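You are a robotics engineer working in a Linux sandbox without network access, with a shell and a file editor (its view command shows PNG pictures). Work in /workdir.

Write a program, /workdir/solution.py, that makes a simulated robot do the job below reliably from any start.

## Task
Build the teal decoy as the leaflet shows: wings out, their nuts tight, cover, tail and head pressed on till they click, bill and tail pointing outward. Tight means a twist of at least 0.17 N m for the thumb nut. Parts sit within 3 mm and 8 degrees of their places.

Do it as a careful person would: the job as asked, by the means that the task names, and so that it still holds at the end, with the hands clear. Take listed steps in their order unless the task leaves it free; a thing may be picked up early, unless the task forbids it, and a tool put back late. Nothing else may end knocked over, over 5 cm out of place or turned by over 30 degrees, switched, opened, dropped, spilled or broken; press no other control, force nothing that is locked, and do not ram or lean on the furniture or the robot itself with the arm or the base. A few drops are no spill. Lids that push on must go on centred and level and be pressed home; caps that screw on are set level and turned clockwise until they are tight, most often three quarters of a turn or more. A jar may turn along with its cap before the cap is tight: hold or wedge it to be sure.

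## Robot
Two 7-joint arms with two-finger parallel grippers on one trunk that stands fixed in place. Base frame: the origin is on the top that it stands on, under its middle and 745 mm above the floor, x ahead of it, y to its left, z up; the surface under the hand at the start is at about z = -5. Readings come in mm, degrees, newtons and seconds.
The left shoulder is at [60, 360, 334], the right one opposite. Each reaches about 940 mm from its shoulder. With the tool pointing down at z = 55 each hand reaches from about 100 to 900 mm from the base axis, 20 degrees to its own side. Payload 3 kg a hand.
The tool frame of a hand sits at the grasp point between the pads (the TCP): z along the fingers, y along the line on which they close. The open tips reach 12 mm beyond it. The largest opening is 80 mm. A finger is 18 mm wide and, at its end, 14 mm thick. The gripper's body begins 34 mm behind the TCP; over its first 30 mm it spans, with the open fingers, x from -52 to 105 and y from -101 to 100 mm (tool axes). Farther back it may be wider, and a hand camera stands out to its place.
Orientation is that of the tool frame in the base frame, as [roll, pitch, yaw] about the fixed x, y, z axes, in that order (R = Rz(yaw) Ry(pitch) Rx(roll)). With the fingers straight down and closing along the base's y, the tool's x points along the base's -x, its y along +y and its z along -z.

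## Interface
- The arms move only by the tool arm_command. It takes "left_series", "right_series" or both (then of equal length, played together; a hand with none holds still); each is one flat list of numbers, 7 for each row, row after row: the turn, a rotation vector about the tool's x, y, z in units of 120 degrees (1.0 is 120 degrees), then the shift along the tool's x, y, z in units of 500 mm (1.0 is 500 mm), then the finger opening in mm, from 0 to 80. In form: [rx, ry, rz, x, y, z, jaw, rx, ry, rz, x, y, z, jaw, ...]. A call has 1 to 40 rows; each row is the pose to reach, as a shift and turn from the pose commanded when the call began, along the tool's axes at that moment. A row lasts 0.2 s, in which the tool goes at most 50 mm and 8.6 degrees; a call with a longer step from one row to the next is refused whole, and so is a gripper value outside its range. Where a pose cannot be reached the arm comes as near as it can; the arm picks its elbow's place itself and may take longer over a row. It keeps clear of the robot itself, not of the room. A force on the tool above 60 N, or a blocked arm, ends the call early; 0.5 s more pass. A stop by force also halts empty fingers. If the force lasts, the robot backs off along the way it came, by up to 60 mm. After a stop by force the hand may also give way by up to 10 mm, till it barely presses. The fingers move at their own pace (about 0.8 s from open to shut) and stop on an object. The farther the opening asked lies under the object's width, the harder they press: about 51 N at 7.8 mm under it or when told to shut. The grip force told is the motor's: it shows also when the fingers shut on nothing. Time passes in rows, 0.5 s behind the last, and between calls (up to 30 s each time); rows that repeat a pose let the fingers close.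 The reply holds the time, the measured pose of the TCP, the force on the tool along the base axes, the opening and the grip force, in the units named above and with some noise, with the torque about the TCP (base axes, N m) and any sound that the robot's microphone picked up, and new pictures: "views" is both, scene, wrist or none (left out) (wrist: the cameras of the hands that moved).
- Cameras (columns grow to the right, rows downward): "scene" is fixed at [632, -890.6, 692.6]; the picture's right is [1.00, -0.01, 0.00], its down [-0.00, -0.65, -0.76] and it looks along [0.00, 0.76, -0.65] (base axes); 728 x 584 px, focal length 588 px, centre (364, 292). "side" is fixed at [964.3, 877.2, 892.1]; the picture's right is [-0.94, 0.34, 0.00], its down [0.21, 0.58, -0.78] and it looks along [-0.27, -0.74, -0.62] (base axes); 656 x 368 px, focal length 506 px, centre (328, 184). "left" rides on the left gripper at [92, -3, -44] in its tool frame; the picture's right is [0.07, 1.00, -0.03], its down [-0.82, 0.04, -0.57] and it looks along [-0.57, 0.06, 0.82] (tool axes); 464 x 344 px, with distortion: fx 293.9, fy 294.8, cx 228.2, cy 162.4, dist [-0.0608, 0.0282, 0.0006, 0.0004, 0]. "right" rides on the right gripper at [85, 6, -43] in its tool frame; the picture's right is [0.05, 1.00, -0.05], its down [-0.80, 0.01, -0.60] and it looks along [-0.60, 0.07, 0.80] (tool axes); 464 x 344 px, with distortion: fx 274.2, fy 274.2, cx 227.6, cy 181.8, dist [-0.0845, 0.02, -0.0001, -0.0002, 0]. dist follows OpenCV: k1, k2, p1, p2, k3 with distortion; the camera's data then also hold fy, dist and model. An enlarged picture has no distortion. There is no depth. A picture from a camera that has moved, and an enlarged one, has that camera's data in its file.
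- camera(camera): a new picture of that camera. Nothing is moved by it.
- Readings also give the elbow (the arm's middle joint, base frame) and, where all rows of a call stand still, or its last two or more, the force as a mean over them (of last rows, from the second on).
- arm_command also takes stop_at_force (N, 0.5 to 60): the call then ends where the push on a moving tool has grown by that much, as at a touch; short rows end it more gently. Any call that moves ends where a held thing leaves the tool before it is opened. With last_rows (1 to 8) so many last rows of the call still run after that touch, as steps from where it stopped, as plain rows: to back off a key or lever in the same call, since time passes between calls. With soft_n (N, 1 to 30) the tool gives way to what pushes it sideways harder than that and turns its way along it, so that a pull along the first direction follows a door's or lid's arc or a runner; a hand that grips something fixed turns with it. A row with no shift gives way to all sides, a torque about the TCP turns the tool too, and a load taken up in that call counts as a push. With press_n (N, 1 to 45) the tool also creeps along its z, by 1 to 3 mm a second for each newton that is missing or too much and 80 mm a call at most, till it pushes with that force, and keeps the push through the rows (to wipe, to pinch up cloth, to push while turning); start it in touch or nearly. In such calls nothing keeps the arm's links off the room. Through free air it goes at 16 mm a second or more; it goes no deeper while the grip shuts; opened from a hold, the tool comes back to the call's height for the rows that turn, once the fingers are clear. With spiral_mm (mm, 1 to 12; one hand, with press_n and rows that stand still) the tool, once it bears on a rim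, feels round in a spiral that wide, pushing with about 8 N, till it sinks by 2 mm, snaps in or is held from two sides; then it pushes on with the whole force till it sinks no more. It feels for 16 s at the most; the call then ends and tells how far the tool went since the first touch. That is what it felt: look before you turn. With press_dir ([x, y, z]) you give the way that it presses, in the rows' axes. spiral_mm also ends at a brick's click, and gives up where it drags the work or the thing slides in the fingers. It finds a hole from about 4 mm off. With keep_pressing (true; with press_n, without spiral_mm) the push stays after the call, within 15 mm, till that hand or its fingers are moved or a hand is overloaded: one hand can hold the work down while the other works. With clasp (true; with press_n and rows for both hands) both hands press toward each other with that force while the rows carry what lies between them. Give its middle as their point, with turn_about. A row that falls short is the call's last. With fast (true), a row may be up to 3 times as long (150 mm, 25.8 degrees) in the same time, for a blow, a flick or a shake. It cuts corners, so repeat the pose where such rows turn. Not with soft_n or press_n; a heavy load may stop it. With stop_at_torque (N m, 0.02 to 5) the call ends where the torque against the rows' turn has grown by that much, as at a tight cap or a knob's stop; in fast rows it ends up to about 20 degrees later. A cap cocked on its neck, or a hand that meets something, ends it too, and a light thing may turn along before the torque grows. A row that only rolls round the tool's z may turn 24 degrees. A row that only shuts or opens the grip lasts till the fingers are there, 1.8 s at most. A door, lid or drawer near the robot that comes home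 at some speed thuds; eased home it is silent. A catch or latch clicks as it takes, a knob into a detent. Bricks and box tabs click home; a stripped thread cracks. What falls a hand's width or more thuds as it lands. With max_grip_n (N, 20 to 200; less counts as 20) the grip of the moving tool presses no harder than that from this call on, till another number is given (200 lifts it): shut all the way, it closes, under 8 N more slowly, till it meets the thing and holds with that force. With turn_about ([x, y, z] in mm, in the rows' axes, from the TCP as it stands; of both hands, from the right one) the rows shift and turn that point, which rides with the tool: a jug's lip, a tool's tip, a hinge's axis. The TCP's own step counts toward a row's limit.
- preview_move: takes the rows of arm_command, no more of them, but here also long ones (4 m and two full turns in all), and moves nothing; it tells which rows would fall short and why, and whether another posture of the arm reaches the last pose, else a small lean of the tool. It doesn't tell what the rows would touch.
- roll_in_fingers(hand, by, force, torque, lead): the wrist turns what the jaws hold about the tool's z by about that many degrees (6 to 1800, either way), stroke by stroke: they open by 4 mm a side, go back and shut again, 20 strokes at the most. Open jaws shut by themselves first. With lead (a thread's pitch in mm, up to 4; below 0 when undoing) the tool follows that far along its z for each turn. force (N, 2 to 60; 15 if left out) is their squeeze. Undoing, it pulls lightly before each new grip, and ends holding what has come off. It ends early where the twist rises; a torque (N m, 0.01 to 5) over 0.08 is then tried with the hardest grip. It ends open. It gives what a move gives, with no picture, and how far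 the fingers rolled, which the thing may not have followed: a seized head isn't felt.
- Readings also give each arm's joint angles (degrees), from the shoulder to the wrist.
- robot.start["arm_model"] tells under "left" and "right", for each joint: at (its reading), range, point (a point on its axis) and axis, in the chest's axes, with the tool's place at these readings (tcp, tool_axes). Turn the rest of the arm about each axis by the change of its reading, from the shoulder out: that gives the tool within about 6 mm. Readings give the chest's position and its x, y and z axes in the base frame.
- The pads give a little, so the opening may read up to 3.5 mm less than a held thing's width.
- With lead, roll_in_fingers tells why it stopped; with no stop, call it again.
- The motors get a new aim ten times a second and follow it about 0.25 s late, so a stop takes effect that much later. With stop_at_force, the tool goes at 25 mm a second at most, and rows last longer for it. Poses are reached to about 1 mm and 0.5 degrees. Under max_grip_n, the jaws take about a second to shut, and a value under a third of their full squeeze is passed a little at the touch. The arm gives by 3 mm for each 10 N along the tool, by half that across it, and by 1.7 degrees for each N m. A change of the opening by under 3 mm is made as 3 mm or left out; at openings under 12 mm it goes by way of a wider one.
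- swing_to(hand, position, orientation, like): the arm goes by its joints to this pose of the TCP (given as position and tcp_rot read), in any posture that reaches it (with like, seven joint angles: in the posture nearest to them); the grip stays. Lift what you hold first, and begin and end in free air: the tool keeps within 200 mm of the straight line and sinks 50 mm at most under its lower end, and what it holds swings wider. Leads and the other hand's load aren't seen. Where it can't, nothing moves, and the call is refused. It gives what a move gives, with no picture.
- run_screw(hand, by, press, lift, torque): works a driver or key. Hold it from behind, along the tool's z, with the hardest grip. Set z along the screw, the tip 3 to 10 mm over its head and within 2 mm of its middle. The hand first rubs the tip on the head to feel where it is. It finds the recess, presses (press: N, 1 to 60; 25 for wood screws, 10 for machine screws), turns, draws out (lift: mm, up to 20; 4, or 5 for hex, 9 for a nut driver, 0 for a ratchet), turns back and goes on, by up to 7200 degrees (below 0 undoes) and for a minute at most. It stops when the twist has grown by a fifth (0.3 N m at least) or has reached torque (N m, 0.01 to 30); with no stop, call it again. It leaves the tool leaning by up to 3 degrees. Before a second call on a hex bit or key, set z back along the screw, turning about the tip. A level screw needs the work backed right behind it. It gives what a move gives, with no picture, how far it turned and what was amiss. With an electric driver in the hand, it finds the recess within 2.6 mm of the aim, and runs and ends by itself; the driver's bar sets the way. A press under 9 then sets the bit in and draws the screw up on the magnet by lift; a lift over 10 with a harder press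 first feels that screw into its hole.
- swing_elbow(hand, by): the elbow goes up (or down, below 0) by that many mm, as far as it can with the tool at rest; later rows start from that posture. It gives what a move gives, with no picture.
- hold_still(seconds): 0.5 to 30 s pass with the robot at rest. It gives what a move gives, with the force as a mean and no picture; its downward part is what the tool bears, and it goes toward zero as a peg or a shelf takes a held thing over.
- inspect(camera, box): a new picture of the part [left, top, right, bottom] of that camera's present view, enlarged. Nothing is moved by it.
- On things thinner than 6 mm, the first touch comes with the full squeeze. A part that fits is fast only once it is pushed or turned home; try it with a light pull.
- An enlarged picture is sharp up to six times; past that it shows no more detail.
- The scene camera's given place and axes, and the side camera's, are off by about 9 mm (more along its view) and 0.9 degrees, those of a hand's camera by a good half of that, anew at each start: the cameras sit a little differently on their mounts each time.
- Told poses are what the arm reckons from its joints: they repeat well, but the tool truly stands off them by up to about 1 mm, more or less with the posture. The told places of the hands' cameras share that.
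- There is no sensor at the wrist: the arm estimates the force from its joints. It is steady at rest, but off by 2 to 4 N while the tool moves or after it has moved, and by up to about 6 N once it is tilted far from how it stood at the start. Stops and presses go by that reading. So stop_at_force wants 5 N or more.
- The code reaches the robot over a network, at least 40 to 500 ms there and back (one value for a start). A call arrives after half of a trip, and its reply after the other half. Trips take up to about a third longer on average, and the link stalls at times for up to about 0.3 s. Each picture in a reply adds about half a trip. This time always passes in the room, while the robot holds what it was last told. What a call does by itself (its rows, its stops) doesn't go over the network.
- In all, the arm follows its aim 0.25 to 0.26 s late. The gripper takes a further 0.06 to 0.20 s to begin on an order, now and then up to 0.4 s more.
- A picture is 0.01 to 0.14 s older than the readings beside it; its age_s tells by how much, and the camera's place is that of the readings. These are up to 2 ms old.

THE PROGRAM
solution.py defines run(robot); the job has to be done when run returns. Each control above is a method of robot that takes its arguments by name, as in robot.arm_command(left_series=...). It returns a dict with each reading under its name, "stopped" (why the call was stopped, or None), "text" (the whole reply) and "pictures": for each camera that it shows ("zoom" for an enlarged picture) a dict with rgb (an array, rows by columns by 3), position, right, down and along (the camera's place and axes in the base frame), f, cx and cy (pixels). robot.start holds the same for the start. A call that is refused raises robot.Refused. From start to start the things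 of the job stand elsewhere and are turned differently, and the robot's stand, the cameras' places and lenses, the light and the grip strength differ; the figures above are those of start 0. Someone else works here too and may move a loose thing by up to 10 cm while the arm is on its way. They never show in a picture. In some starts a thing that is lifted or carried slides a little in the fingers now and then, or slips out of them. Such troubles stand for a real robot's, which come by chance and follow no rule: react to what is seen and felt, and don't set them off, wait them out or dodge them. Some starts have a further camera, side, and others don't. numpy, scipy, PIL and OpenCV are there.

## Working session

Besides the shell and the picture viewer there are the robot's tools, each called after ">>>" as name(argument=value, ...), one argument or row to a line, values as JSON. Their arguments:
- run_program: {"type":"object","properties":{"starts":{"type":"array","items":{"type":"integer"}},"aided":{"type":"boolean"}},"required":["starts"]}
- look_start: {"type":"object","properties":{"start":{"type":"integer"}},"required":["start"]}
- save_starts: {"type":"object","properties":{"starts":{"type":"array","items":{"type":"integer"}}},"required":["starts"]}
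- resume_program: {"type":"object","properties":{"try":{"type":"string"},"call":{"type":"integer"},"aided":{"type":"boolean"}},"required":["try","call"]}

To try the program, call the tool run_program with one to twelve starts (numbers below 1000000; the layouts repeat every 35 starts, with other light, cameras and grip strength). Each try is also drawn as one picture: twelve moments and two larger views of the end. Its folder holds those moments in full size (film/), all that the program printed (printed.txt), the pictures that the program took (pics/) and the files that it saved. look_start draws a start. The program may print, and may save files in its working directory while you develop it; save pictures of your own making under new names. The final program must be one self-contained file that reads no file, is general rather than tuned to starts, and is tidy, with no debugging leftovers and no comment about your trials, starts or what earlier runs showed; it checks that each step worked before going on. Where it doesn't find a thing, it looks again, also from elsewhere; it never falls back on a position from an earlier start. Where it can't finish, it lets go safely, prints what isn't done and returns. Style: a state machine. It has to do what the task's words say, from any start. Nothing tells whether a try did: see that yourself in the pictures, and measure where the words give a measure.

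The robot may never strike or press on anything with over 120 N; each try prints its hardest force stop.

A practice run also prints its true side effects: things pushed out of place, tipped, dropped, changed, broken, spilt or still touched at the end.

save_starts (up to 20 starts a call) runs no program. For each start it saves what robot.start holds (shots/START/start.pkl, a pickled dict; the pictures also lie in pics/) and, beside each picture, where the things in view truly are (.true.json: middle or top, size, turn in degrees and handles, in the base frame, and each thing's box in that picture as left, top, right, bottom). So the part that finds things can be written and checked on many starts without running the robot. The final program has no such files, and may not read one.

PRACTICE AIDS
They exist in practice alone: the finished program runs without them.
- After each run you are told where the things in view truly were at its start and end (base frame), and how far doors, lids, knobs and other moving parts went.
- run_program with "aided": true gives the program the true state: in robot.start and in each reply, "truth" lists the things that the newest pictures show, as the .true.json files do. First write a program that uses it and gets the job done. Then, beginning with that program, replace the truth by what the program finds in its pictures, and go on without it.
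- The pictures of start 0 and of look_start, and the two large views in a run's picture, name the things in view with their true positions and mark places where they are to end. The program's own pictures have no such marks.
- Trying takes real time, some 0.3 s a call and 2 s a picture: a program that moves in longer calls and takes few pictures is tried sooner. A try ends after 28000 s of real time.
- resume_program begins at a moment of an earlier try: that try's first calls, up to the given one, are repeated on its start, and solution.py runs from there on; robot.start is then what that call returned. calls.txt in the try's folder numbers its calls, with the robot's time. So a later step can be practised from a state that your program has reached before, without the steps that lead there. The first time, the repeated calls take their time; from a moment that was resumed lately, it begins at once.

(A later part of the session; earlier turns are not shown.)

```bash
cd /workdir && cat src/g_rig.py src/d_arms.py
```

```text
# ---------------------------------------------------------------- moving about and looking

class Rig:
    """The two arms at the bench: the moves and looks that the job's states are made of."""

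    def __init__(self, robot):
        readings = dict(robot.start)
        self.arms = [Arm(robot, name, readings) for name in HANDS]
        self.bench = Bench(self.arms)

    def park(self, arm):
        """Takes an arm out of the way and back to its usual posture."""
        home = shift(470, SIDE[arm.name] * 540, 300) @ turn(Y, 180)
        if max(gap(arm.pose, home)) > 5:
            path = self.bench.route(arm, home)
            if path is None:
                raise Trouble(f'the {arm.name} arm finds no way out')
            arm.sweep(path)
        usual = arm.solve([home])[0][0]
        if abs(usual - arm.joints).max() > 12:
            arm.call('swing_to', hand=arm.name, position=home[:3, 3].tolist(), orientation=[180, 0, 180],
                     like=usual.tolist())

    def travel(self, arm, *targets):
        """Takes a hand to the first of the targets that there is a way to."""
        if abs(wrap(arm.solve([arm.pose])[0][0] - arm.joints)).max() > 35:
            self.park(arm)
        for hindrance in (None, self.bench.other(arm), arm):
            if hindrance:
                self.park(hindrance)
            for target in targets[:4]:
                path = self.bench.route(arm, target)
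                if path:
                    arm.sweep(path)
                    if max(gap(arm.pose, target)) > 8:
                        raise Trouble(f'the {arm.name} arm fell short')
                    return
        raise Trouble(f'the {arm.name} arm finds no way')

    def view(self, arm, box=((0, 0), (1, 1))):
        other = self.bench.other(arm)
        fingers = Shape(hand_shape(round(arm.width)).pieces[len(PALM):])
        return View(arm.picture(box), arm.mount, [(fingers, arm.pose), (hand_shape(round(other.width)), other.pose)])

    def look(self, arm, points, margin=12):
        """A view of the points and what lies within the margin of them."""
        grown = np.reshape(points, (-1, 1, 3)) + margin * np.vstack([np.eye(3), -np.eye(3)])
        return self.view(arm, arm.box_round(grown.reshape(-1, 3)))

    def face(self, arm, shape, T, distance, slant, unlike=()):
        """Brings a hand's camera to where it sees a thing well."""
        poses = self.bench.vantages(arm, shape, T, distance, slant, unlike)
        if not poses:
            raise Trouble(f'the {arm.name} camera has no place to look from')
        self.travel(arm, *poses)

    def make_room(self, arm, point, radius=450):
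        """Parks the other arm if it is near a point where this one is to work."""
        other = self.bench.other(arm)
        if np.linalg.norm(other.pose[:2, 3] - point[:2]) < radius:
            self.park(other)

    def free_arm(self, point):
        """The empty hand on the point's side of the table, with room made for it."""
        arm = min(self.arms, key=lambda a: (a.part is not None, -SIDE[a.name] * point[1]))
        self.make_room(arm, point)
        return arm

    def scan(self, arm, aside=0):
        """Views from above of an arm's half of the table; aside shifts and turns the camera's stations."""
        self.park(self.bench.other(arm))
        side, views = SIDE[arm.name], []
        arm.jaw = 80
        for x, y, bearing, slant in ((570, 150, 30, 12), (610, 300, 0, 22), (570, 350, -35, 12)):
            point = x, side * (y + aside * (y - 250) / 30), 0
            self.travel(arm, *[arm.vantage(point, 430, side * bearing + a, slant) for a in (aside, 0)])
            views += [self.view(arm, np.add([(0, 0), (0.5, 0.5)], corner))
                      for corner in itertools.product((0, 0.5), repeat=2)]
        return views

    def circle(self, arm, shape, T, points, stations):
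        """Views of the points around a thing, one by one from several sides; stations are distances and slants."""
        cameras = []
        for distance, slant in stations:
            self.face(arm, shape, T, distance, slant, cameras)
            cameras.append(arm.pose @ arm.camera)
            yield self.look(arm, points, 18)

    def surroundings(self, part, pose):
        """Points that span a part and the deck around its place."""
        deck = carry(self.bench.body @ shift(*0.6 * part.goals[0][:2, 3]), circle(60))
        return np.vstack([carry(pose, part.shape.corners), deck])

    def sight_body(self, views, part, pose):
        """Brings the body's pose up to date, trusting the last view most, and makes the views agree on it."""
        bench, sightings = self.bench, []
        for view in views:
            shape, wings = bench.assembly(part)
            T, merit, _ = fit(shape, bench.body, [view], spread(2, 0.6, 0.08, 1.5), 6, [(part.shape, pose), *wings],
                              count=700)
            print('   body merit %.2f' % merit, twist_between(bench.body, T) * [1, 1, 1, 57, 57, 57])  # DEV
            if merit > 0.38:
                bench.move_body(T)
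                sightings.append((view, T))
        if not sightings:
            raise Trouble('the body is not where it was')
        for view, T in sightings:
            view.told = bench.body @ invert(T) @ view.told

    def gauge(self, part, on_body):
        """Measures with both cameras how a part sits in the hand; on_body, also where the body is under it."""
        bench = self.bench
        arm = bench.holder(part)
        arm.confirm_hold()
        guess = arm.pose @ invert(arm.grasp.pose)
        points = self.surroundings(part, guess) if on_body else carry(guess, part.shape.corners)
        views = [self.look(a, points, 16) for a in (bench.other(arm), arm)]
        if on_body:
            self.sight_body(views, part, guess)
        fits = [fit(part.shape, guess, views, sigma, reach, bench.things(), 0.3 if on_body else 1.5)
                for sigma, reach in ((spread(1, 1, 0.7, 0.7), 3), (spread(4, 4, 6, 3), 10))]
        T, merit, _ = fits[int(fits[1][1] > fits[0][1] + 0.05)]
        print('   held merit %.2f %.2f' % (fits[0][1], fits[1][1]), twist_between(invert(arm.pose) @ guess, invert(arm.pose) @ T) * [1, 1, 1, 57, 57, 57])  # DEV
        if merit < 0.4:
            raise Trouble(f'the {part.name} is not made out in the hand')
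        arm.grasp = Grasp(invert(T) @ arm.pose, arm.grasp.width, 0, arm.grasp.firm)
        return T

    def misplacement(self, arm, part):
        """Looks at a part on the body; gives how far (mm, degrees) it is from its place."""
        bench = self.bench
        self.make_room(arm, part.pose[:3, 3])
        arm.jaw = 80
        views = list(self.circle(arm, part.shape, part.pose, self.surroundings(part, part.pose), ((240, 40), (240, 55))))
        self.sight_body(views, part, part.pose)
        T, merit, _ = fit(part.shape, part.pose, views, spread(1, 3, 2.5, 2.5), 6, bench.things(part.shape), 0.3)
        print('   check %.2f' % merit, min((twist_between(np.eye(4), invert(bench.body @ g) @ T) * [1, 1, 1, 57, 57, 57] for g in part.goals), key=np.linalg.norm))  # DEV
        if merit < 0.4:
            return np.inf, np.inf
        part.pose = T
        return min((gap(bench.body @ goal, T) for goal in part.goals), key=lambda miss: miss[1])

    def take(self, arm, part, grasp, pose):
        """Moves the open hand in to a grasp on the part and closes it; backs out again if that fails."""
        target = pose @ grasp.pose
        before = target @ shift(z=(arm.pose[:3, 3] - target[:3, 3]) @ target[:3, 2])
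        opening = arm.jaw
        arm.glide(before)
        if arm.feel(target, step=4) < 4:
            arm.grip(0)
            print('   took', arm.width, '%.1f' % grasp.width, arm.force, np.array(gap(arm.pose, target)))  # DEV
            if -6 < arm.width - grasp.width < 3:
                arm.part, arm.grasp = part, Grasp(invert(pose) @ arm.pose, grasp.width, 0, grasp.firm)
                return
            arm.grip(opening)
        arm.glide(before)
        raise Trouble(f'the fingers did not get hold of the {part.name}')

    def let_go(self, arm, back=STANDOFF):
        arm.part = None
        arm.grip(max(arm.width, arm.grasp.width) + 6)
        arm.glide(arm.pose @ shift(z=-back))

    def lower(self, arm, target, enough):
        """Feels a held part down until it is near enough to the target; gives how far above that it stays."""
        tare = arm.force
        for attempt in range(3):
            if attempt == 1:
                for _ in range(4):
                    arm.push(12, tare)
            if attempt == 2:
                arm.follow([arm.pose] * 3, press_n=10, spiral_mm=3, press_dir=(-arm.pose[2, :3]).tolist())
            arm.feel(frame([*arm.pose[:2, 3], target[2, 3] - 6], target[:3, :3]) if attempt else shift(z=-6) @ target)
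            short = arm.pose[2, 3] - target[2, 3]
            print('   short %.1f' % short, arm.force, twist_between(target, arm.pose)[:3])  # DEV
            if short < enough:
                break
        return short


# ---------------------------------------------------------------- the arms

class Trouble(Exception):
    """A step did not come out as it should."""


PALM = np.array([[(-24, -105, -110), (24, 105, -31)], [(-35, -105, -110), (35, 105, -82)],
                 [(-56, -25, -83), (-20, 25, -35)], [(20, -14, -98), (90, 14, -52)],
                 [(62, -30, -80), (122, 30, -26)], [(-50, -50, -260), (50, 50, -100)],
                 [(20, 20, -145), (85, 85, -95)]], float)
TIP = 12.0
FINGER = np.array([[(-9, 0, -6), (9, 14, TIP)], [(-10.5, 2, -14), (10.5, 20, -6)], [(-10.5, 9, -34), (10.5, 26, -14)]])
BALL = ellipsoid([1, 1, 1]).skin(0.3)
REST = np.array([0, 0, 0, 110, 0, 70, -45.0])
ROW_MM, ROW_DEGREES = 44, 7.4
GIVE = np.array([0.18, 0.18, 0.35])   # mm for each newton on the tool


def hand_boxes(opening, shut=None, swept=False):
    """Boxes in the tool frame that hold the hand as it closes from opening to shut; swept, also its way in."""
    finger = FINGER + np.outer([opening if shut is None else shut, opening], Y) / 2
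    boxes = np.concatenate([PALM, finger, np.sort(finger * [1, -1, 1], axis=1)])
    boxes[:, 0, 2] -= 70 * swept
    return boxes


def box_distance(boxes, points, cap=40.0):
    """Least distance between any of the boxes and any of the points, or the cap if that is less."""
    points = points[((points > boxes[:, 0].min(0) - cap) & (points < boxes[:, 1].max(0) + cap)).all(1)]
    beyond = np.maximum(np.maximum(boxes[:, 0] - points[:, None], points[:, None] - boxes[:, 1]), 0)
    return np.sqrt(np.einsum('ijk,ijk->ij', beyond, beyond).min(initial=cap ** 2))


@functools.lru_cache(maxsize=None)
def hand_shape(opening):
    return Shape([block(*box.T.ravel()) for box in hand_boxes(opening)])


def line(start, end, step=ROW_MM, eased=True):
    """Poses along the straight way to the end, at most a step apart."""
    distance, angle = gap(start, end)
    count = int(max(distance / step, angle / ROW_DEGREES) * (np.pi / 2 if eased else 1)) + 1
    shares = np.arange(1, count + 1) / count
    twist = twist_between(start, end)
    return [nudge(start, s * twist) for s in (np.sin(shares * np.pi / 2) ** 2 if eased else shares)]


class Arm:
    """One arm with its hand and camera.  Both arms share the latest readings."""

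    def __init__(self, robot, name, readings):
        self.robot, self.name, self.readings = robot, name, readings
        model = readings['arm_model'][name]
        chest = frame(readings['chest position'], np.transpose(readings['chest axes']))
        self.axes, self.points = unit(np.array(model['axis']) @ chest[:3, :3].T), carry(chest, model['point'])
        self.at, self.limits = np.array(model['at']), np.transpose(model['range'])
        self.tool = chest @ frame(model['tcp'], Rotation.from_matrix(np.transpose(model['tool_axes'])).as_matrix())
        self.lens = robot.camera(camera=name)['pictures'][name]
        self.camera = invert(self.pose) @ camera_pose(self.lens)
        self.mount = np.eye(4)
        self.jaw = min(self.width, 80.0)
        self.part, self.grasp = None, None
        self.heard = ''

    @property
    def pose(self):
        angles = self.readings[self.name + '_tcp_rot']
        return frame(self.readings[self.name + '_position'], Rotation.from_euler('xyz', angles, degrees=True).as_matrix())

    @property
    def joints(self):
        return np.array(self.readings[self.name + '_joint angles'])

    @property
    def width(self):
        return self.readings[self.name + '_width']

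    @property
    def force(self):
        return np.array(self.readings[self.name + '_ft_force'])

    @property
    def torque(self):
        return np.array(self.readings[self.name + '_wrist_torque'])

    def forward(self, joints):
        """For rows of joint angles: the tool's poses, and the joints' axes and points."""
        T = np.tile(np.eye(4), (len(joints), 1, 1))
        axes, points = [], []
        for axis, point, angles in zip(self.axes, self.points, np.radians(joints - self.at).T):
            axes.append(T[:, :3, :3] @ axis)
            points.append(T[:, :3, :3] @ point + T[:, :3, 3])
            T[:, :3, :3] = T[:, :3, :3] @ Rotation.from_rotvec(np.outer(angles, axis)).as_matrix()
            T[:, :3, 3] = points[-1] - T[:, :3, :3] @ point
        return T @ self.tool, np.stack(axes, 1), np.stack(points, 1)

    def solve(self, poses):
        """Joint angles, elbow up, for each pose, and their strain, which is infinite out of reach."""
        poses = np.asarray(poses)
        joints = np.tile(REST, (len(poses), 1))
        low, high = self.limits
        for k in range(24):
            T, axes, points = self.forward(joints)
            miss = np.c_[(poses[:, :3, 3] - T[:, :3, 3]) / 400, poses[:, :3, 2] - T[:, :3, 2]]
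            J = np.concatenate([np.cross(axes, T[:, None, :3, 3] - points) / 400, np.cross(axes, T[:, None, :3, 2])], 2)
            pull = 0.05 * 0.7 ** k * np.array([0.15, 0.01, 1, 0.01, 0.15, 0.05, 1])
            slope = (J @ miss[:, :, None])[:, :, 0] - pull * np.radians(joints - REST)
            step = np.degrees(np.linalg.solve(J @ J.transpose(0, 2, 1) + np.diag(2 * pull), slope[:, :, None]))[:, :, 0]
            joints = np.clip(joints + step / np.maximum(abs(step).max(1, keepdims=True) / 20, 1), low, high)
        roll = np.degrees(np.arctan2(*[(poses[:, :3, 0] * T[:, :3, k]).sum(1) for k in (1, 0)]))
        middle = (low + high) / 2
        joints[:, 6] = middle[6] + wrap(joints[:, 6] + roll * np.sign(self.axes[6] @ self.tool[:3, 2]) - middle[6])
        spare = np.c_[np.minimum(joints - low, high - joints), 3 * (joints[:, 3] - 32)]
        spare[:, 3] *= 2
        reached = (np.linalg.norm(miss, axis=1) < 0.004) & (spare.min(1) > 14)
        strain = ((20 / np.maximum(spare, 1)) ** 2).sum(1) + (joints[:, 2] / 60) ** 2 + (joints[:, 4] / 120) ** 2
        return joints, np.where(reached, strain, np.inf)

    def links(self, joints):
        """Middles and radii of balls that hold the arm from the shoulder to the wrist."""
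        _, (axes,), (points,) = self.forward(joints[None])
        shoulder, elbow, wrist = points[[0, 3, 5]]
        middles = np.vstack([np.linspace(shoulder, elbow, 4)[1:], np.linspace(elbow, wrist, 5)[1:4],
                             wrist + np.outer([-45, 45], axes[5])])
        return middles, np.array([90, 100, 100, 90, 85, 95, 70, 70])

    def skin(self, pose=None, joints=None):
        """Points on the hand and the arm, as they stand or in another posture."""
        middles, radii = self.links(self.joints if joints is None else joints)
        hand = carry(self.pose if pose is None else pose, hand_shape(round(self.width)).skin(10))
        return np.vstack([hand, (middles[:, None] + radii[:, None, None] * BALL).reshape(-1, 3)])

    def call(self, control, **arguments):
        reply = getattr(self.robot, control)(**arguments)
        self.readings.update(reply)
        self.heard += reply.get('heard') or ''
        self.confirm_hold(reply['stopped'] or '')
        return reply

    def confirm_hold(self, stop=''):
        if self.part and ('left the tool' in stop or self.width < self.grasp.width / 2 - 1):
            part, self.part = self.part, None
            part.pose = None
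            raise Trouble(f'the {part.name} slipped out of the {self.name} hand')

    def rows(self, poses):
        steps = [invert(self.pose) @ T for T in poses]
        numbers = [np.r_[np.degrees(rotvec(T)) / 120, T[:3, 3] / 500, self.jaw] for T in steps]
        return {self.name + '_series': np.ravel(numbers).tolist()}

    def follow(self, poses, **options):
        """Plays the poses as rows, in as many calls as they need; gives the last reply."""
        while True:
            count = next((k for k, T in enumerate(poses[:40]) if gap(self.pose, T)[1] > 160), 40)
            reply = self.call('arm_command', **self.rows(poses[:count]), **options)
            poses = poses[count:]
            if reply['stopped'] or not poses:
                return reply
            poses = line(self.pose, poses[0], eased=False) + poses[1:]

    def glide(self, target):
        """A straight move through free air."""
        self.sweep(line(self.pose, target))

    def sweep(self, poses):
        reply = self.follow(poses)
        if reply['stopped']:
            raise Trouble(f'the {self.name} arm was stopped: {reply["stopped"]}')

    def feel(self, target, force=8.0, step=2.0):
        """A slow straight move that ends at a touch; gives how far it stayed short of the target."""
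        way = unit(target[:3, 3] - self.pose[:3, 3])
        self.follow(line(self.pose, target, step, eased=False), stop_at_force=force)
        return (target[:3, 3] - self.pose[:3, 3]) @ way

    def push(self, newtons, tare, twist=0.0):
        """One step toward a straight push down, free of side load; the hand may twist clockwise meanwhile."""
        step = np.clip((self.force - tare - newtons * Z) * GIVE, -3.5, 3.5)
        target = frame(step) @ self.pose @ turn(Z, twist)
        self.follow([nudge(self.pose, share * twist_between(self.pose, target)) for share in (0.5, 1)])

    def grip(self, opening):
        self.jaw = float(np.clip(opening, 0, 80))
        self.follow([self.pose] * 3)

    def vantage(self, point, distance, bearing, slant):
        """The tool's pose for a look at the point along a bearing, slanted from straight down."""
        camera = frame(point) @ turn(Z, bearing) @ turn(Y, -slant) @ frame(axes=np.c_[Y, X, -Z]) @ shift(z=-distance)
        return camera @ invert(self.camera)

    def box_round(self, points):
        """The part of this camera's view that holds the points."""
        local = carry(invert(self.pose @ self.camera @ self.mount), points)
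        rays = np.clip(local[:, :2] / np.maximum(local[:, 2:], 5), -1, 1)
        rays *= 1 + self.lens['dist'][0] * (rays ** 2).sum(1, keepdims=True)
        pixels = rays * self.lens['f'] + [self.lens['cx'], self.lens['cy']]
        return np.array([pixels.min(0), pixels.max(0)]) / self.lens['rgb'].shape[1::-1]

    def picture(self, box=((0, 0), (1, 1))):
        """An enlarged picture; the box's corners are given as shares of the view."""
        low, high = np.clip(box, 0, 1)
        half = np.maximum(high - low, 0.15) / 2
        middle = np.clip((low + high) / 2, half, 1 - half)
        corners = np.array([middle - half, middle + half]) * (np.array(self.lens['rgb'].shape[1::-1]) - 1)
        return self.robot.inspect(camera=self.name, box=[int(v) for v in corners.ravel()])['pictures']['zoom']
```

```bash
cd /workdir && cat src/e_bench.py src/f_find.py
```

```text
# ---------------------------------------------------------------- what stands where, and plans

# An arm with a grasp on a part at some pose of the part, and the room that the hand has there.
Hold = collections.namedtuple('Hold', 'cost arm grasp pose room')
STANDOFF = 45.0


def resting(shape, up):
    """The pose of a shape that lies on z = 0 with that axis up and its middle over the origin."""
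    axis = unit(np.cross(up, Z)) if abs(up[2]) < 0.999 else X
    T = turn(axis, lean(up)) @ frame(-shape.middle)
    return shift(z=-carry(T, shape.corners)[:, 2].min()) @ T


@functools.lru_cache(maxsize=None)
def room_between(first, second):
    """The room between two hands that come in to these grasps on one part."""
    return min(box_distance(hand_boxes(a.width + 10, a.width, swept=True),
                            carry(invert(a.pose) @ b.pose, hand_shape(round(b.width)).skin(10)), cap=15)
               for a, b in ((first, second), (second, first)))


class Bench:
    """What is known of the table top, and the moves that are possible on it."""

    def __init__(self, arms):
        self.arms = arms
        self.table, self.hull, self.body, self.parts = 0.0, body_shape(), None, []
        self.fixtures, self.spots = np.zeros((0, 3)), np.zeros((0, 4))

    def other(self, arm):
        return next(a for a in self.arms if a is not arm)

    def holder(self, part):
        return next((arm for arm in self.arms if arm.part is part), None)

    def things(self, but=None):
        parts = [(p.shape, p.pose) for p in self.parts if not self.holder(p)]
        return [(shape, T) for shape, T in [(self.hull, self.body)] + parts if T is not None and shape is not but]

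    def assembly(self, but=None):
        """The body with the parts that sit on it without play, as one shape; and the other parts on it."""
        mounted = [p for p in self.parts if p.mounted and p is not but]
        shapes = [p.shape.moved(invert(self.body) @ p.pose) for p in mounted if 'wing' not in p.name]
        return (Shape([piece for shape in [self.hull] + shapes for piece in shape.pieces]),
                [(p.shape, p.pose) for p in mounted if 'wing' in p.name])

    def move_body(self, T):
        for part in self.parts:
            if part.mounted:
                part.pose = T @ invert(self.body) @ part.pose
        self.body = T

    def obstacles(self, but=None, more=()):
        return np.vstack([self.fixtures, *more] + [carry(T, shape.skin()) for shape, T in self.things(but)])

    def room(self, arm, pose, joints, boxes, obstacles):
        """How far the boxes of a hand, and its arm, are from the obstacles and the table."""
        lowest = pose[2, 3] + (boxes * pose[2, :3]).min(1).sum(1).min()
        middles, radii = arm.links(joints)
        lowest_link = (middles[:, 2] - radii).min()
        high = obstacles[obstacles[:, 2] > lowest_link - 40]
        return min(lowest - self.table, lowest_link - self.table, (cdist(high, middles) - radii).min(initial=40),
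                   box_distance(boxes, carry(invert(pose), obstacles[obstacles[:, 2] > lowest - 40])))

    def route(self, arm, target):
        """Poses that take a hand and its load to the target, as low as is clear; None if there is no way."""
        start = arm.pose
        (first, last), strain = arm.solve([start, target])
        if np.isinf(strain[1]):
            return None
        first[6] = arm.joints[6] + wrap(first[6] - arm.joints[6])
        obstacles = self.obstacles(more=[self.other(arm).skin()])
        boxes = hand_boxes(max(arm.width, arm.jaw), arm.width if arm.part else min(arm.width, arm.jaw))
        if arm.part:
            solids = [carry(invert(arm.grasp.pose), s.rings.reshape(-1, 3)) for s in arm.part.shape.solids]
            boxes = np.concatenate([boxes, [(c.min(0), c.max(0)) for c in solids]])
        turning = arm.forward(np.linspace(first, last, 21))[0]
        angle = 20 * max(gap(A, B)[1] for A, B in zip(turning, turning[1:]))
        count = int(1.6 * max(gap(start, target)[0] / ROW_MM, angle / ROW_DEGREES)) + 2
        shares = np.sin(np.linspace(0, np.pi / 2, count + 1))[:, None] ** 2
        crossing = arm.forward(first + shares * (last - first))[0]
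        crossing[:, :3, 3] = start[:3, 3] + shares * (target[:3, 3] - start[:3, 3])
        crossing[0], crossing[-1] = start, target
        for floor in min(start[2, 3], target[2, 3]) + np.array([0, 25, 50, 80, 120, 170, 230, 300]):
            crossing[:, 2, 3] = np.maximum(crossing[:, 2, 3], floor)
            path = np.array([start, *line(start, crossing[0]), *crossing[1:], *line(crossing[-1], target)])
            joints, strain = arm.solve(path)
            way = np.r_[0, np.cumsum(np.linalg.norm(np.diff(path[:, :3, 3], axis=0), axis=1))]
            if np.isinf(strain[way > 60]).any() or abs(np.diff(joints[way > 60], axis=0)).max(initial=0) > 40:
                continue
            room = np.array([self.room(arm, T, q, boxes, obstacles) for T, q in zip(path, joints)])
            if (room > np.minimum(18, np.minimum(room[0] + way / 8, room[-1] + (way[-1] - way) / 8) - 3)).all():
                return list(path[1:])
        return None

    def vantages(self, arm, shape, T, distance, slant, unlike=()):
        """Poses for a look at a thing, the best first: in reach, unhindered, and across the given cameras."""
        point, skin = carry(T, shape.middle), carry(T, shape.skin(8)[::1 + len(shape.skin(8)) // 60])
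        poses = [arm.vantage(point, distance * farther, bearing, slant * share)
                 for farther, share in ((1, 1), (1.25, 0.6)) for bearing in range(0, 360, 20)]
        other = self.other(arm)
        blockers = self.things(shape) + [(hand_shape(round(other.width)), other.pose)]
        obstacles = self.obstacles(more=[other.skin()])
        costs = {}
        for k, (pose, joints, strain) in enumerate(zip(poses, *arm.solve(poses))):
            if strain < np.inf and self.room(arm, pose, joints, hand_boxes(80, 0), obstacles) > 25:
                eye = (pose @ arm.camera)[:3, 3]
                hidden = np.any([s.hides(carry(invert(B), skin), carry(invert(B), eye)) for s, B in blockers], axis=0)
                alike = [unit((point - eye)[:2]) @ unit((point - C[:3, 3])[:2]) for C in unlike]
                costs[k] = (0.5 * strain + abs(joints - arm.joints).max() / 150 + 6 * hidden.mean() + 1.5 * (k >= 18)
                            + 2 * max([a * a + 0.6 * a for a in alike], default=0))
        return [poses[k] for k in sorted(costs, key=costs.get)]

    def holds(self, pairs, poses, obstacles, steepest):
        """Each pair of arm and grasp that can get at the part, with the best of the part's poses for it."""
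        found = {}
        for arm in self.arms:
            tries = [(grasp, pose, pose @ grasp.pose) for a, grasp in pairs if a is arm for pose in poses]
            tries = [(grasp, pose, T) for grasp, pose, T in tries if lean(-T[:3, 2]) < steepest]
            if not tries:
                continue
            joints, strain = arm.solve([T for _, _, T in tries])
            strain = np.maximum(strain, arm.solve([T @ shift(z=-STANDOFF) for _, _, T in tries])[1])
            costs = 0.6 * strain + [grasp.cost + 3 * (lean(-T[:3, 2]) / steepest) ** 1.5 for grasp, _, T in tries]
            for k in np.argsort(costs):
                grasp, pose, T = tries[k]
                if costs[k] < np.inf and (arm, grasp) not in found:
                    room = self.room(arm, T, joints[k], hand_boxes(grasp.width + 6, grasp.width, swept=True), obstacles)
                    if room > (0 if grasp is arm.grasp else 1):
                        found[arm, grasp] = Hold(costs[k] + 4 / (room + 1), arm, grasp, pose, room)
        return sorted(found.values(), key=lambda hold: hold.cost)

    @staticmethod
    def lies_under(part, pose, clouds):
        overhead, skin = np.vstack([np.zeros((0, 3)), *clouds]), carry(pose, part.shape.skin(8))
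        return cdist(overhead[overhead[:, 2] > skin[:, 2].max() + 10, :2], skin[:, :2]).min(initial=99) < 8

    def picks(self, part, pose, firm=False, more=()):
        """The ways to get hold of a part that lies at the pose, or the way that it is held."""
        if pose is None:
            arm = self.holder(part)
            return [Hold(0, arm, arm.grasp, None, 0)]
        if self.lies_under(part, pose, more):
            return []
        pairs = [(arm, grasp) for arm in self.arms for grasp in part.grasps if grasp.firm or not firm]
        return self.holds(pairs, [pose], self.obstacles(part.shape, more), 58)

    def seats(self, part, pairs, more=()):
        goals = [self.body @ goal for goal in part.goals]
        pairs = [(arm, grasp) for arm, grasp in pairs if grasp.firm]
        return self.holds(pairs, goals, self.obstacles(part.shape, more), 6 if part.fastening == 'screw' else 36)

    def meeting(self, giver, taker):
        """The taker's hold at the place in the air where both hands can be on the part; None if there is none."""
        left, right = (h.grasp.pose for h in sorted((giver, taker), key=lambda hold: hold.arm.name))
        across = unit(right[:3, 2] - left[:3, 2])
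        ahead = unit(np.cross(across, 0.01 * left[:3, 0] - right[:3, 2] - left[:3, 2]))
        level = invert(frame((left[:3, 3] + right[:3, 3]) / 2, np.c_[ahead, across, np.cross(ahead, across)]))
        poses = np.array([shift(x, 0, z) @ turn(Z, yaw) @ turn(X, roll) @ turn(Y, pitch) @ level
                          for x, z, yaw, roll, pitch in itertools.product(
                              (480, 560), (200, 260, 320), (-20, 0, 20), (-15, 0, 15), range(0, 360, 30))])
        solved = [(h, *h.arm.solve(poses @ h.grasp.pose @ shift(z=-back))) for h in (giver, taker) for back in (0, 70)]
        costs = 0.3 * sum(strain for _, _, strain in solved) + poses[:, 2, 3] / 200
        obstacles = self.obstacles()
        for k in np.argsort(costs)[:150]:
            if costs[k] < np.inf and all(self.room(h.arm, poses[k] @ h.grasp.pose, joints[k], hand_boxes(80, 0, True),
                                                   obstacles) > 30 for h, joints, _ in solved):
                return taker._replace(pose=poses[k])
        return None

    def plan(self, part, pose, more=(), handovers=1):
        """Holds that bring a part to its place: the first one, those of any hand-overs, and that at the place."""
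        picks = {(h.arm, h.grasp): h for h in self.picks(part, pose, True, more)}
        direct = [(picks[h.arm, h.grasp], h) for h in self.seats(part, picks, more)]
        if direct:
            return list(min(direct, key=lambda chain: chain[0].cost + chain[1].cost))
        picks = self.picks(part, pose, False, more)[:24]
        seats = [h for arm in self.arms if picks for h in self.seats(part, [(arm, g) for g in part.grasps], more)[:12]]
        once = ((a, b) for a in picks for b in seats if a.arm is not b.arm)
        twice = ((a, Hold(grasp.cost, self.other(a.arm), grasp, None, 0), b) for a in picks[:4]
                 for b in [h for h in seats if h.arm is a.arm][:3] for grasp in part.grasps[::3])
        for chains in (once, twice)[:handovers]:
            chains = [(chain, min(room_between(a.grasp, b.grasp) for a, b in zip(chain, chain[1:]))) for chain in chains]
            chains = [(sum(h.cost for h in chain) + 16 / (room + 2), chain) for chain, room in chains if room > 2]
            for _, chain in sorted(chains, key=lambda c: c[0])[:8]:
                meetings = [self.meeting(a, b) for a, b in zip(chain, chain[1:])]
                if all(meetings):
                    return [chain[0], *meetings, chain[-1]]
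        return None

    def plan_aside(self, part, pose, more=()):
        """Two holds that take a part to a free spot from where it can be mounted later."""
        picks = {(h.arm, h.grasp): h for h in self.picks(part, pose)[:12]}
        obstacles = self.obstacles(part.shape, more)
        standing = obstacles[obstacles[:, 2] > self.table + BOARD + 1][::3]
        nearest = max((T[:3, :3] @ up for T in part.twins for up in part.any_ups), key=lambda up: up @ part.pose[2, :3])
        rests = [turn(Z, yaw) @ resting(part.shape, up) for up in (nearest, Z) for yaw in range(0, 360, 45)]
        spots = self.spots[self.spots[:, 3] > min(part.shape.radius, 50), :3]
        room = cdist(spots[:, :2], standing[:, :2]).min(1) - part.shape.radius
        costs = np.where(room > 15, cdist(spots, [part.pose[:3, 3]])[:, 0] / 8 - np.minimum(room, 100), np.inf)
        for _ in range(6):
            if not picks or costs.min(initial=np.inf) == np.inf:
                break
            spot = spots[costs.argmin()]
            costs[cdist(spots, [spot])[:, 0] < 70] = np.inf
            for hold in self.holds(picks, [frame(spot) @ T for T in rests], self.obstacles(part.shape), 58)[:3]:
                if self.plan(part, hold.pose, more):
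                    return [picks[hold.arm, hold.grasp], hold]
        return None


# ---------------------------------------------------------------- finding things on the table

CELL, CORNER, CELLS = 2.0, np.array([200.0, -660.0]), np.array([370, 660])
DIRECTIONS = 12
# Hues as the logarithms of red and of blue over green, with the table as grey, and how far they may be off.
HUES = {'red': ((0.7, -0.15), (0.3, 0.3)), 'rust': ((0.48, -0.27), (0.2, 0.2)), 'brass': ((0.22, -0.62), (0.18, 0.32)),
        'brown': ((0.1, -0.11), (0.12, 0.14)), 'blue': ((-0.1, 0.4), (0.3, 0.2)), 'black': ((0.04, 0), (0.16, 0.14)),
        'grey': ((0.12, -0.12), (0.25, 0.28))}


class Chart:
    """What views from above show on level planes over the table: edges, by their direction, and hues."""

    def __init__(self, views, table):
        self.views, self.table, self.layers = views, table, {}
        self.hues = {v: np.log((v.smooth[..., ::2] + 8) / (v.smooth[..., 1:2] + 8)) for v in views}
        greys = [np.median([self.hues[w][::9, ::9] for w in views if w.mount is v.mount], axis=(0, 1, 2)) for v in views]
        for view, grey in zip(views, greys):
            self.hues[view] -= grey
        self.sheets = [sheet for sheet in map(self.sheet, views) if sheet]

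    def sheet(self, view):
        """A view laid flat on the table; its channels are the edge directions and, last, what it covers."""
        x, y = (np.arange(2 * n) * CELL / 2 + c - CELL / 4 for n, c in zip(CELLS, CORNER))
        back = invert(view.pose)[:3]
        lens = np.array([[view.f, 0, view.centre[0]], [0, view.f, view.centre[1]], [0, 0, 1]])
        H = lens @ back @ [[CELL / 2, 0, x[0]], [0, CELL / 2, y[0]], [0, 0, self.table], [0, 0, 1]]
        clear = np.pad(np.ones(view.size[::-1] - 6, np.uint8), 3)
        for shape, T in view.blockers[:1]:
            for solid in shape.solids:
                outline = np.clip(view.project(carry(T, solid.rings.reshape(-1, 3))), -3000, 3000)
                cv2.fillConvexPoly(clear, cv2.convexHull(outline.astype(np.int32)), 0)
        covered = cv2.warpPerspective(clear, H, (len(x), len(y)), flags=cv2.WARP_INVERSE_MAP)[::2, ::2]
        left, top, width, height = cv2.boundingRect(covered)
        if min(width, height) < 4:
            return None
        covered = covered[top:top + height, left:left + width].astype(np.float32)
        flat = cv2.warpPerspective(np.sqrt(view.smooth + 10), H @ [[1, 0, 2 * left], [0, 1, 2 * top], [0, 0, 1]],
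                                   (2 * width, 2 * height), flags=cv2.WARP_INVERSE_MAP | cv2.INTER_LINEAR,
                                   borderMode=cv2.BORDER_REPLICATE)
        rise = cv2.Sobel(flat, cv2.CV_32F, 1, 0, scale=0.125) + 1j * cv2.Sobel(flat, cv2.CV_32F, 0, 1, scale=0.125)
        doubled = (rise ** 2).sum(-1)
        strength = abs(doubled) / (abs(doubled) + 0.06)
        channels = []
        for k in range(DIRECTIONS):
            edges = strength * (0.5 - 0.5 * np.cos(np.angle(doubled) - np.float32(2 * np.pi * k / DIRECTIONS))) ** 10
            edges = cv2.resize(cv2.dilate(edges, np.ones((3, 3))), (width, height), interpolation=cv2.INTER_AREA)
            channels.append(cv2.GaussianBlur(edges, (0, 0), 0.6) * covered)
        return view.pose[:3, 3], (left, top), channels + [covered]

    def layer(self, z):
        """The edges that the views agree on at a height, 0 to 100 for each direction and cell."""
        if z not in self.layers:
            total = np.zeros((DIRECTIONS + 1, *CELLS[::-1]), np.float32)
            for eye, corner, channels in self.sheets:
                shrink = (eye[2] - z) / (eye[2] - self.table)
                under = (eye[:2] - CORNER) / CELL
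                offset = under + shrink * (corner - under)
                left, top = np.maximum(offset.astype(int), 0)
                window = total[:, top:top + channels[0].shape[0], left:left + channels[0].shape[1]]
                for part, channel in zip(window, channels):
                    part += cv2.warpAffine(channel, np.c_[shrink * np.eye(2), offset - (left, top)], part.shape[::-1])
            self.layers[z] = (100 * total[:-1] / (total[-1] + 0.4)).astype(np.int16)
        return self.layers[z]

    def guesses(self, shape, ups, levels, allowed, count=6):
        """The resting poses at which most of a shape's outline lies on edges, within the allowed cells."""
        found = []
        for up, level in itertools.product(ups, levels):
            rest = shift(z=level) @ resting(shape, up)
            index, fraction, _, _ = shape.outline(carry(invert(rest), 3000 * Z), 40 + int(shape.radius / 2))
            points = carry(rest, shape.on_edges(index, fraction))
            angles = heading((carry(rest, shape.on_edges(index, fraction + 0.1)) - points).T)
            layers = [self.layer(z) for z in 4 * np.rint(points[:, 2] / 4)]
            rim = int(np.linalg.norm(points[:, :2], axis=1).max() / CELL) + 1
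            width, height = CELLS - 2 * rim
            crosswise = (abs(wrap(angles, 180)) > 45).astype(int)
            for yaw in np.linspace(0, 360, min(3 * rim, 120), endpoint=False):
                cells = np.rint(carry(turn(Z, yaw), points)[:, :2] / CELL).astype(int) + rim
                directions = np.rint((angles + yaw) * DIRECTIONS / 180).astype(int) % DIRECTIONS
                totals = np.zeros((2, height, width), np.int16)
                for layer, group, k, (i, j) in zip(layers, crosswise, directions, cells):
                    totals[group] += layer[k, j:j + height, i:i + width]
                total = totals[0] + totals[1] + 2 * np.minimum(*totals)
                _, best, _, cell = cv2.minMaxLoc(total * allowed[rim:-rim, rim:-rim])
                found.append((best / len(points), shift(*CORNER + CELL * np.add(cell, rim)) @ turn(Z, yaw) @ rest))
        kept, marks = [], shape.skin(8)[::1 + len(shape.skin(8)) // 150]
        for _, T in sorted(found, key=lambda f: -f[0])[:150]:
            if len(kept) < count and all(cdist(carry(T, marks), carry(K, shape.skin())).min(1).max() > 6 for K in kept):
                kept.append(T)
        return kept

    def showing(self, points, share=0.3):
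        return [view for view in self.views if view.holds(view.project(points)).mean() > share]

    def likeness(self, part, T, things):
        """How well the hue at a pose suits the part, from 0 to 1."""
        hues, skin = [np.zeros((1, 2))], part.shape.skin()
        for view in self.showing(carry(T, skin)):
            points = carry(T, skin[~part.shape.hides(skin, carry(invert(T), view.pose[:3, 3]))])
            hues.append(read(self.hues[view], view.project(points)[None])[0, view.shows(points, things)])
        hue, leeway = HUES[part.colour]
        return np.exp(-0.1 * (((np.median(np.vstack(hues), 0) - hue) / leeway) ** 2).sum() ** 2)

    def find(self, part, ups, levels, things, allowed):
        """The pose of a part that the views bear out best, and how well."""
        found = [(None, 0.0)]
        for guess in self.guesses(part.shape, ups, levels, allowed):
            T, merit = fit_part(part, guess, self.showing(carry(guess, part.shape.corners)), things, count=110)
            found.append((T, merit * self.likeness(part, T, things)))
        return max(found, key=lambda f: f[1])

    def ground(self, things):
        """Points on the boards, and bare level spots among the things, each with its free radius."""
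        places = np.dstack([*(CORNER[:, None, None] + CELL * np.indices(CELLS[::-1])[::-1]),
                            np.full(CELLS[::-1], self.table + BOARD)])
        votes = np.zeros(CELLS[::-1])
        for view in self.views:
            pixels = view.project(places)
            red, blue = cv2.split(read(self.hues[view], pixels))
            votes += view.holds(pixels) * np.where((red > 0.15) & (blue < -0.2) & (red - blue > 0.45), 2, -1)
        orange = cv2.morphologyEx((votes > 0) & ~cv2.dilate(footprint(things), disc(8)), cv2.MORPH_OPEN, disc(10))
        covered = cv2.dilate(footprint(things[1:]), disc(24))
        boards = np.zeros_like(orange)
        count, labels = cv2.connectedComponents(cv2.dilate(orange, disc(12)) | covered)
        for label in range(1, count):
            cells = cv2.findNonZero(orange * (labels == label))
            if cells is not None and max(cv2.minAreaRect(cells)[1]) * CELL < 340:
                cv2.fillConvexPoly(boards, cv2.boxPoints(cv2.minAreaRect(cells)).astype(np.int32), 1)
        boards = cv2.dilate(boards | orange, disc(4))
        edges = np.where(boards, *(self.layer(4 * round(z / 4)).max(0) for z in (self.table + BOARD + 4, self.table)))
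        bare = ((edges < 45) | covered) & (votes != 0) & (cv2.morphologyEx(boards, cv2.MORPH_GRADIENT, disc(6)) == 0)
        among = np.array([carry(T, shape.middle)[:2] for shape, T in things] + [(360, 450), (360, -450)])
        inside = cv2.fillConvexPoly(np.zeros_like(orange), cv2.convexHull(np.int32((among - CORNER) / CELL)), 1)
        places[boards == 0, 2] = self.table
        spots = np.dstack([places, CELL * cv2.distanceTransform(bare, cv2.DIST_L2, 3) * inside])[::8, ::8]
        return places[::2, ::2][boards[::2, ::2] > 0] - 1.5 * Z, spots.reshape(-1, 4)


def disc(radius):
    return cv2.getStructuringElement(cv2.MORPH_ELLIPSE, (2 * int(radius / CELL) + 1,) * 2)


def footprint(things):
    """The cells that the things stand over."""
    covered = np.zeros(CELLS[::-1], np.uint8)
    for shape, T in things:
        for solid in shape.solids:
            cells = np.rint((carry(T, solid.rings.reshape(-1, 3))[:, :2] - CORNER) / CELL)
            cv2.fillConvexPoly(covered, cv2.convexHull(cells.astype(np.int32)), 1)
    return covered
```

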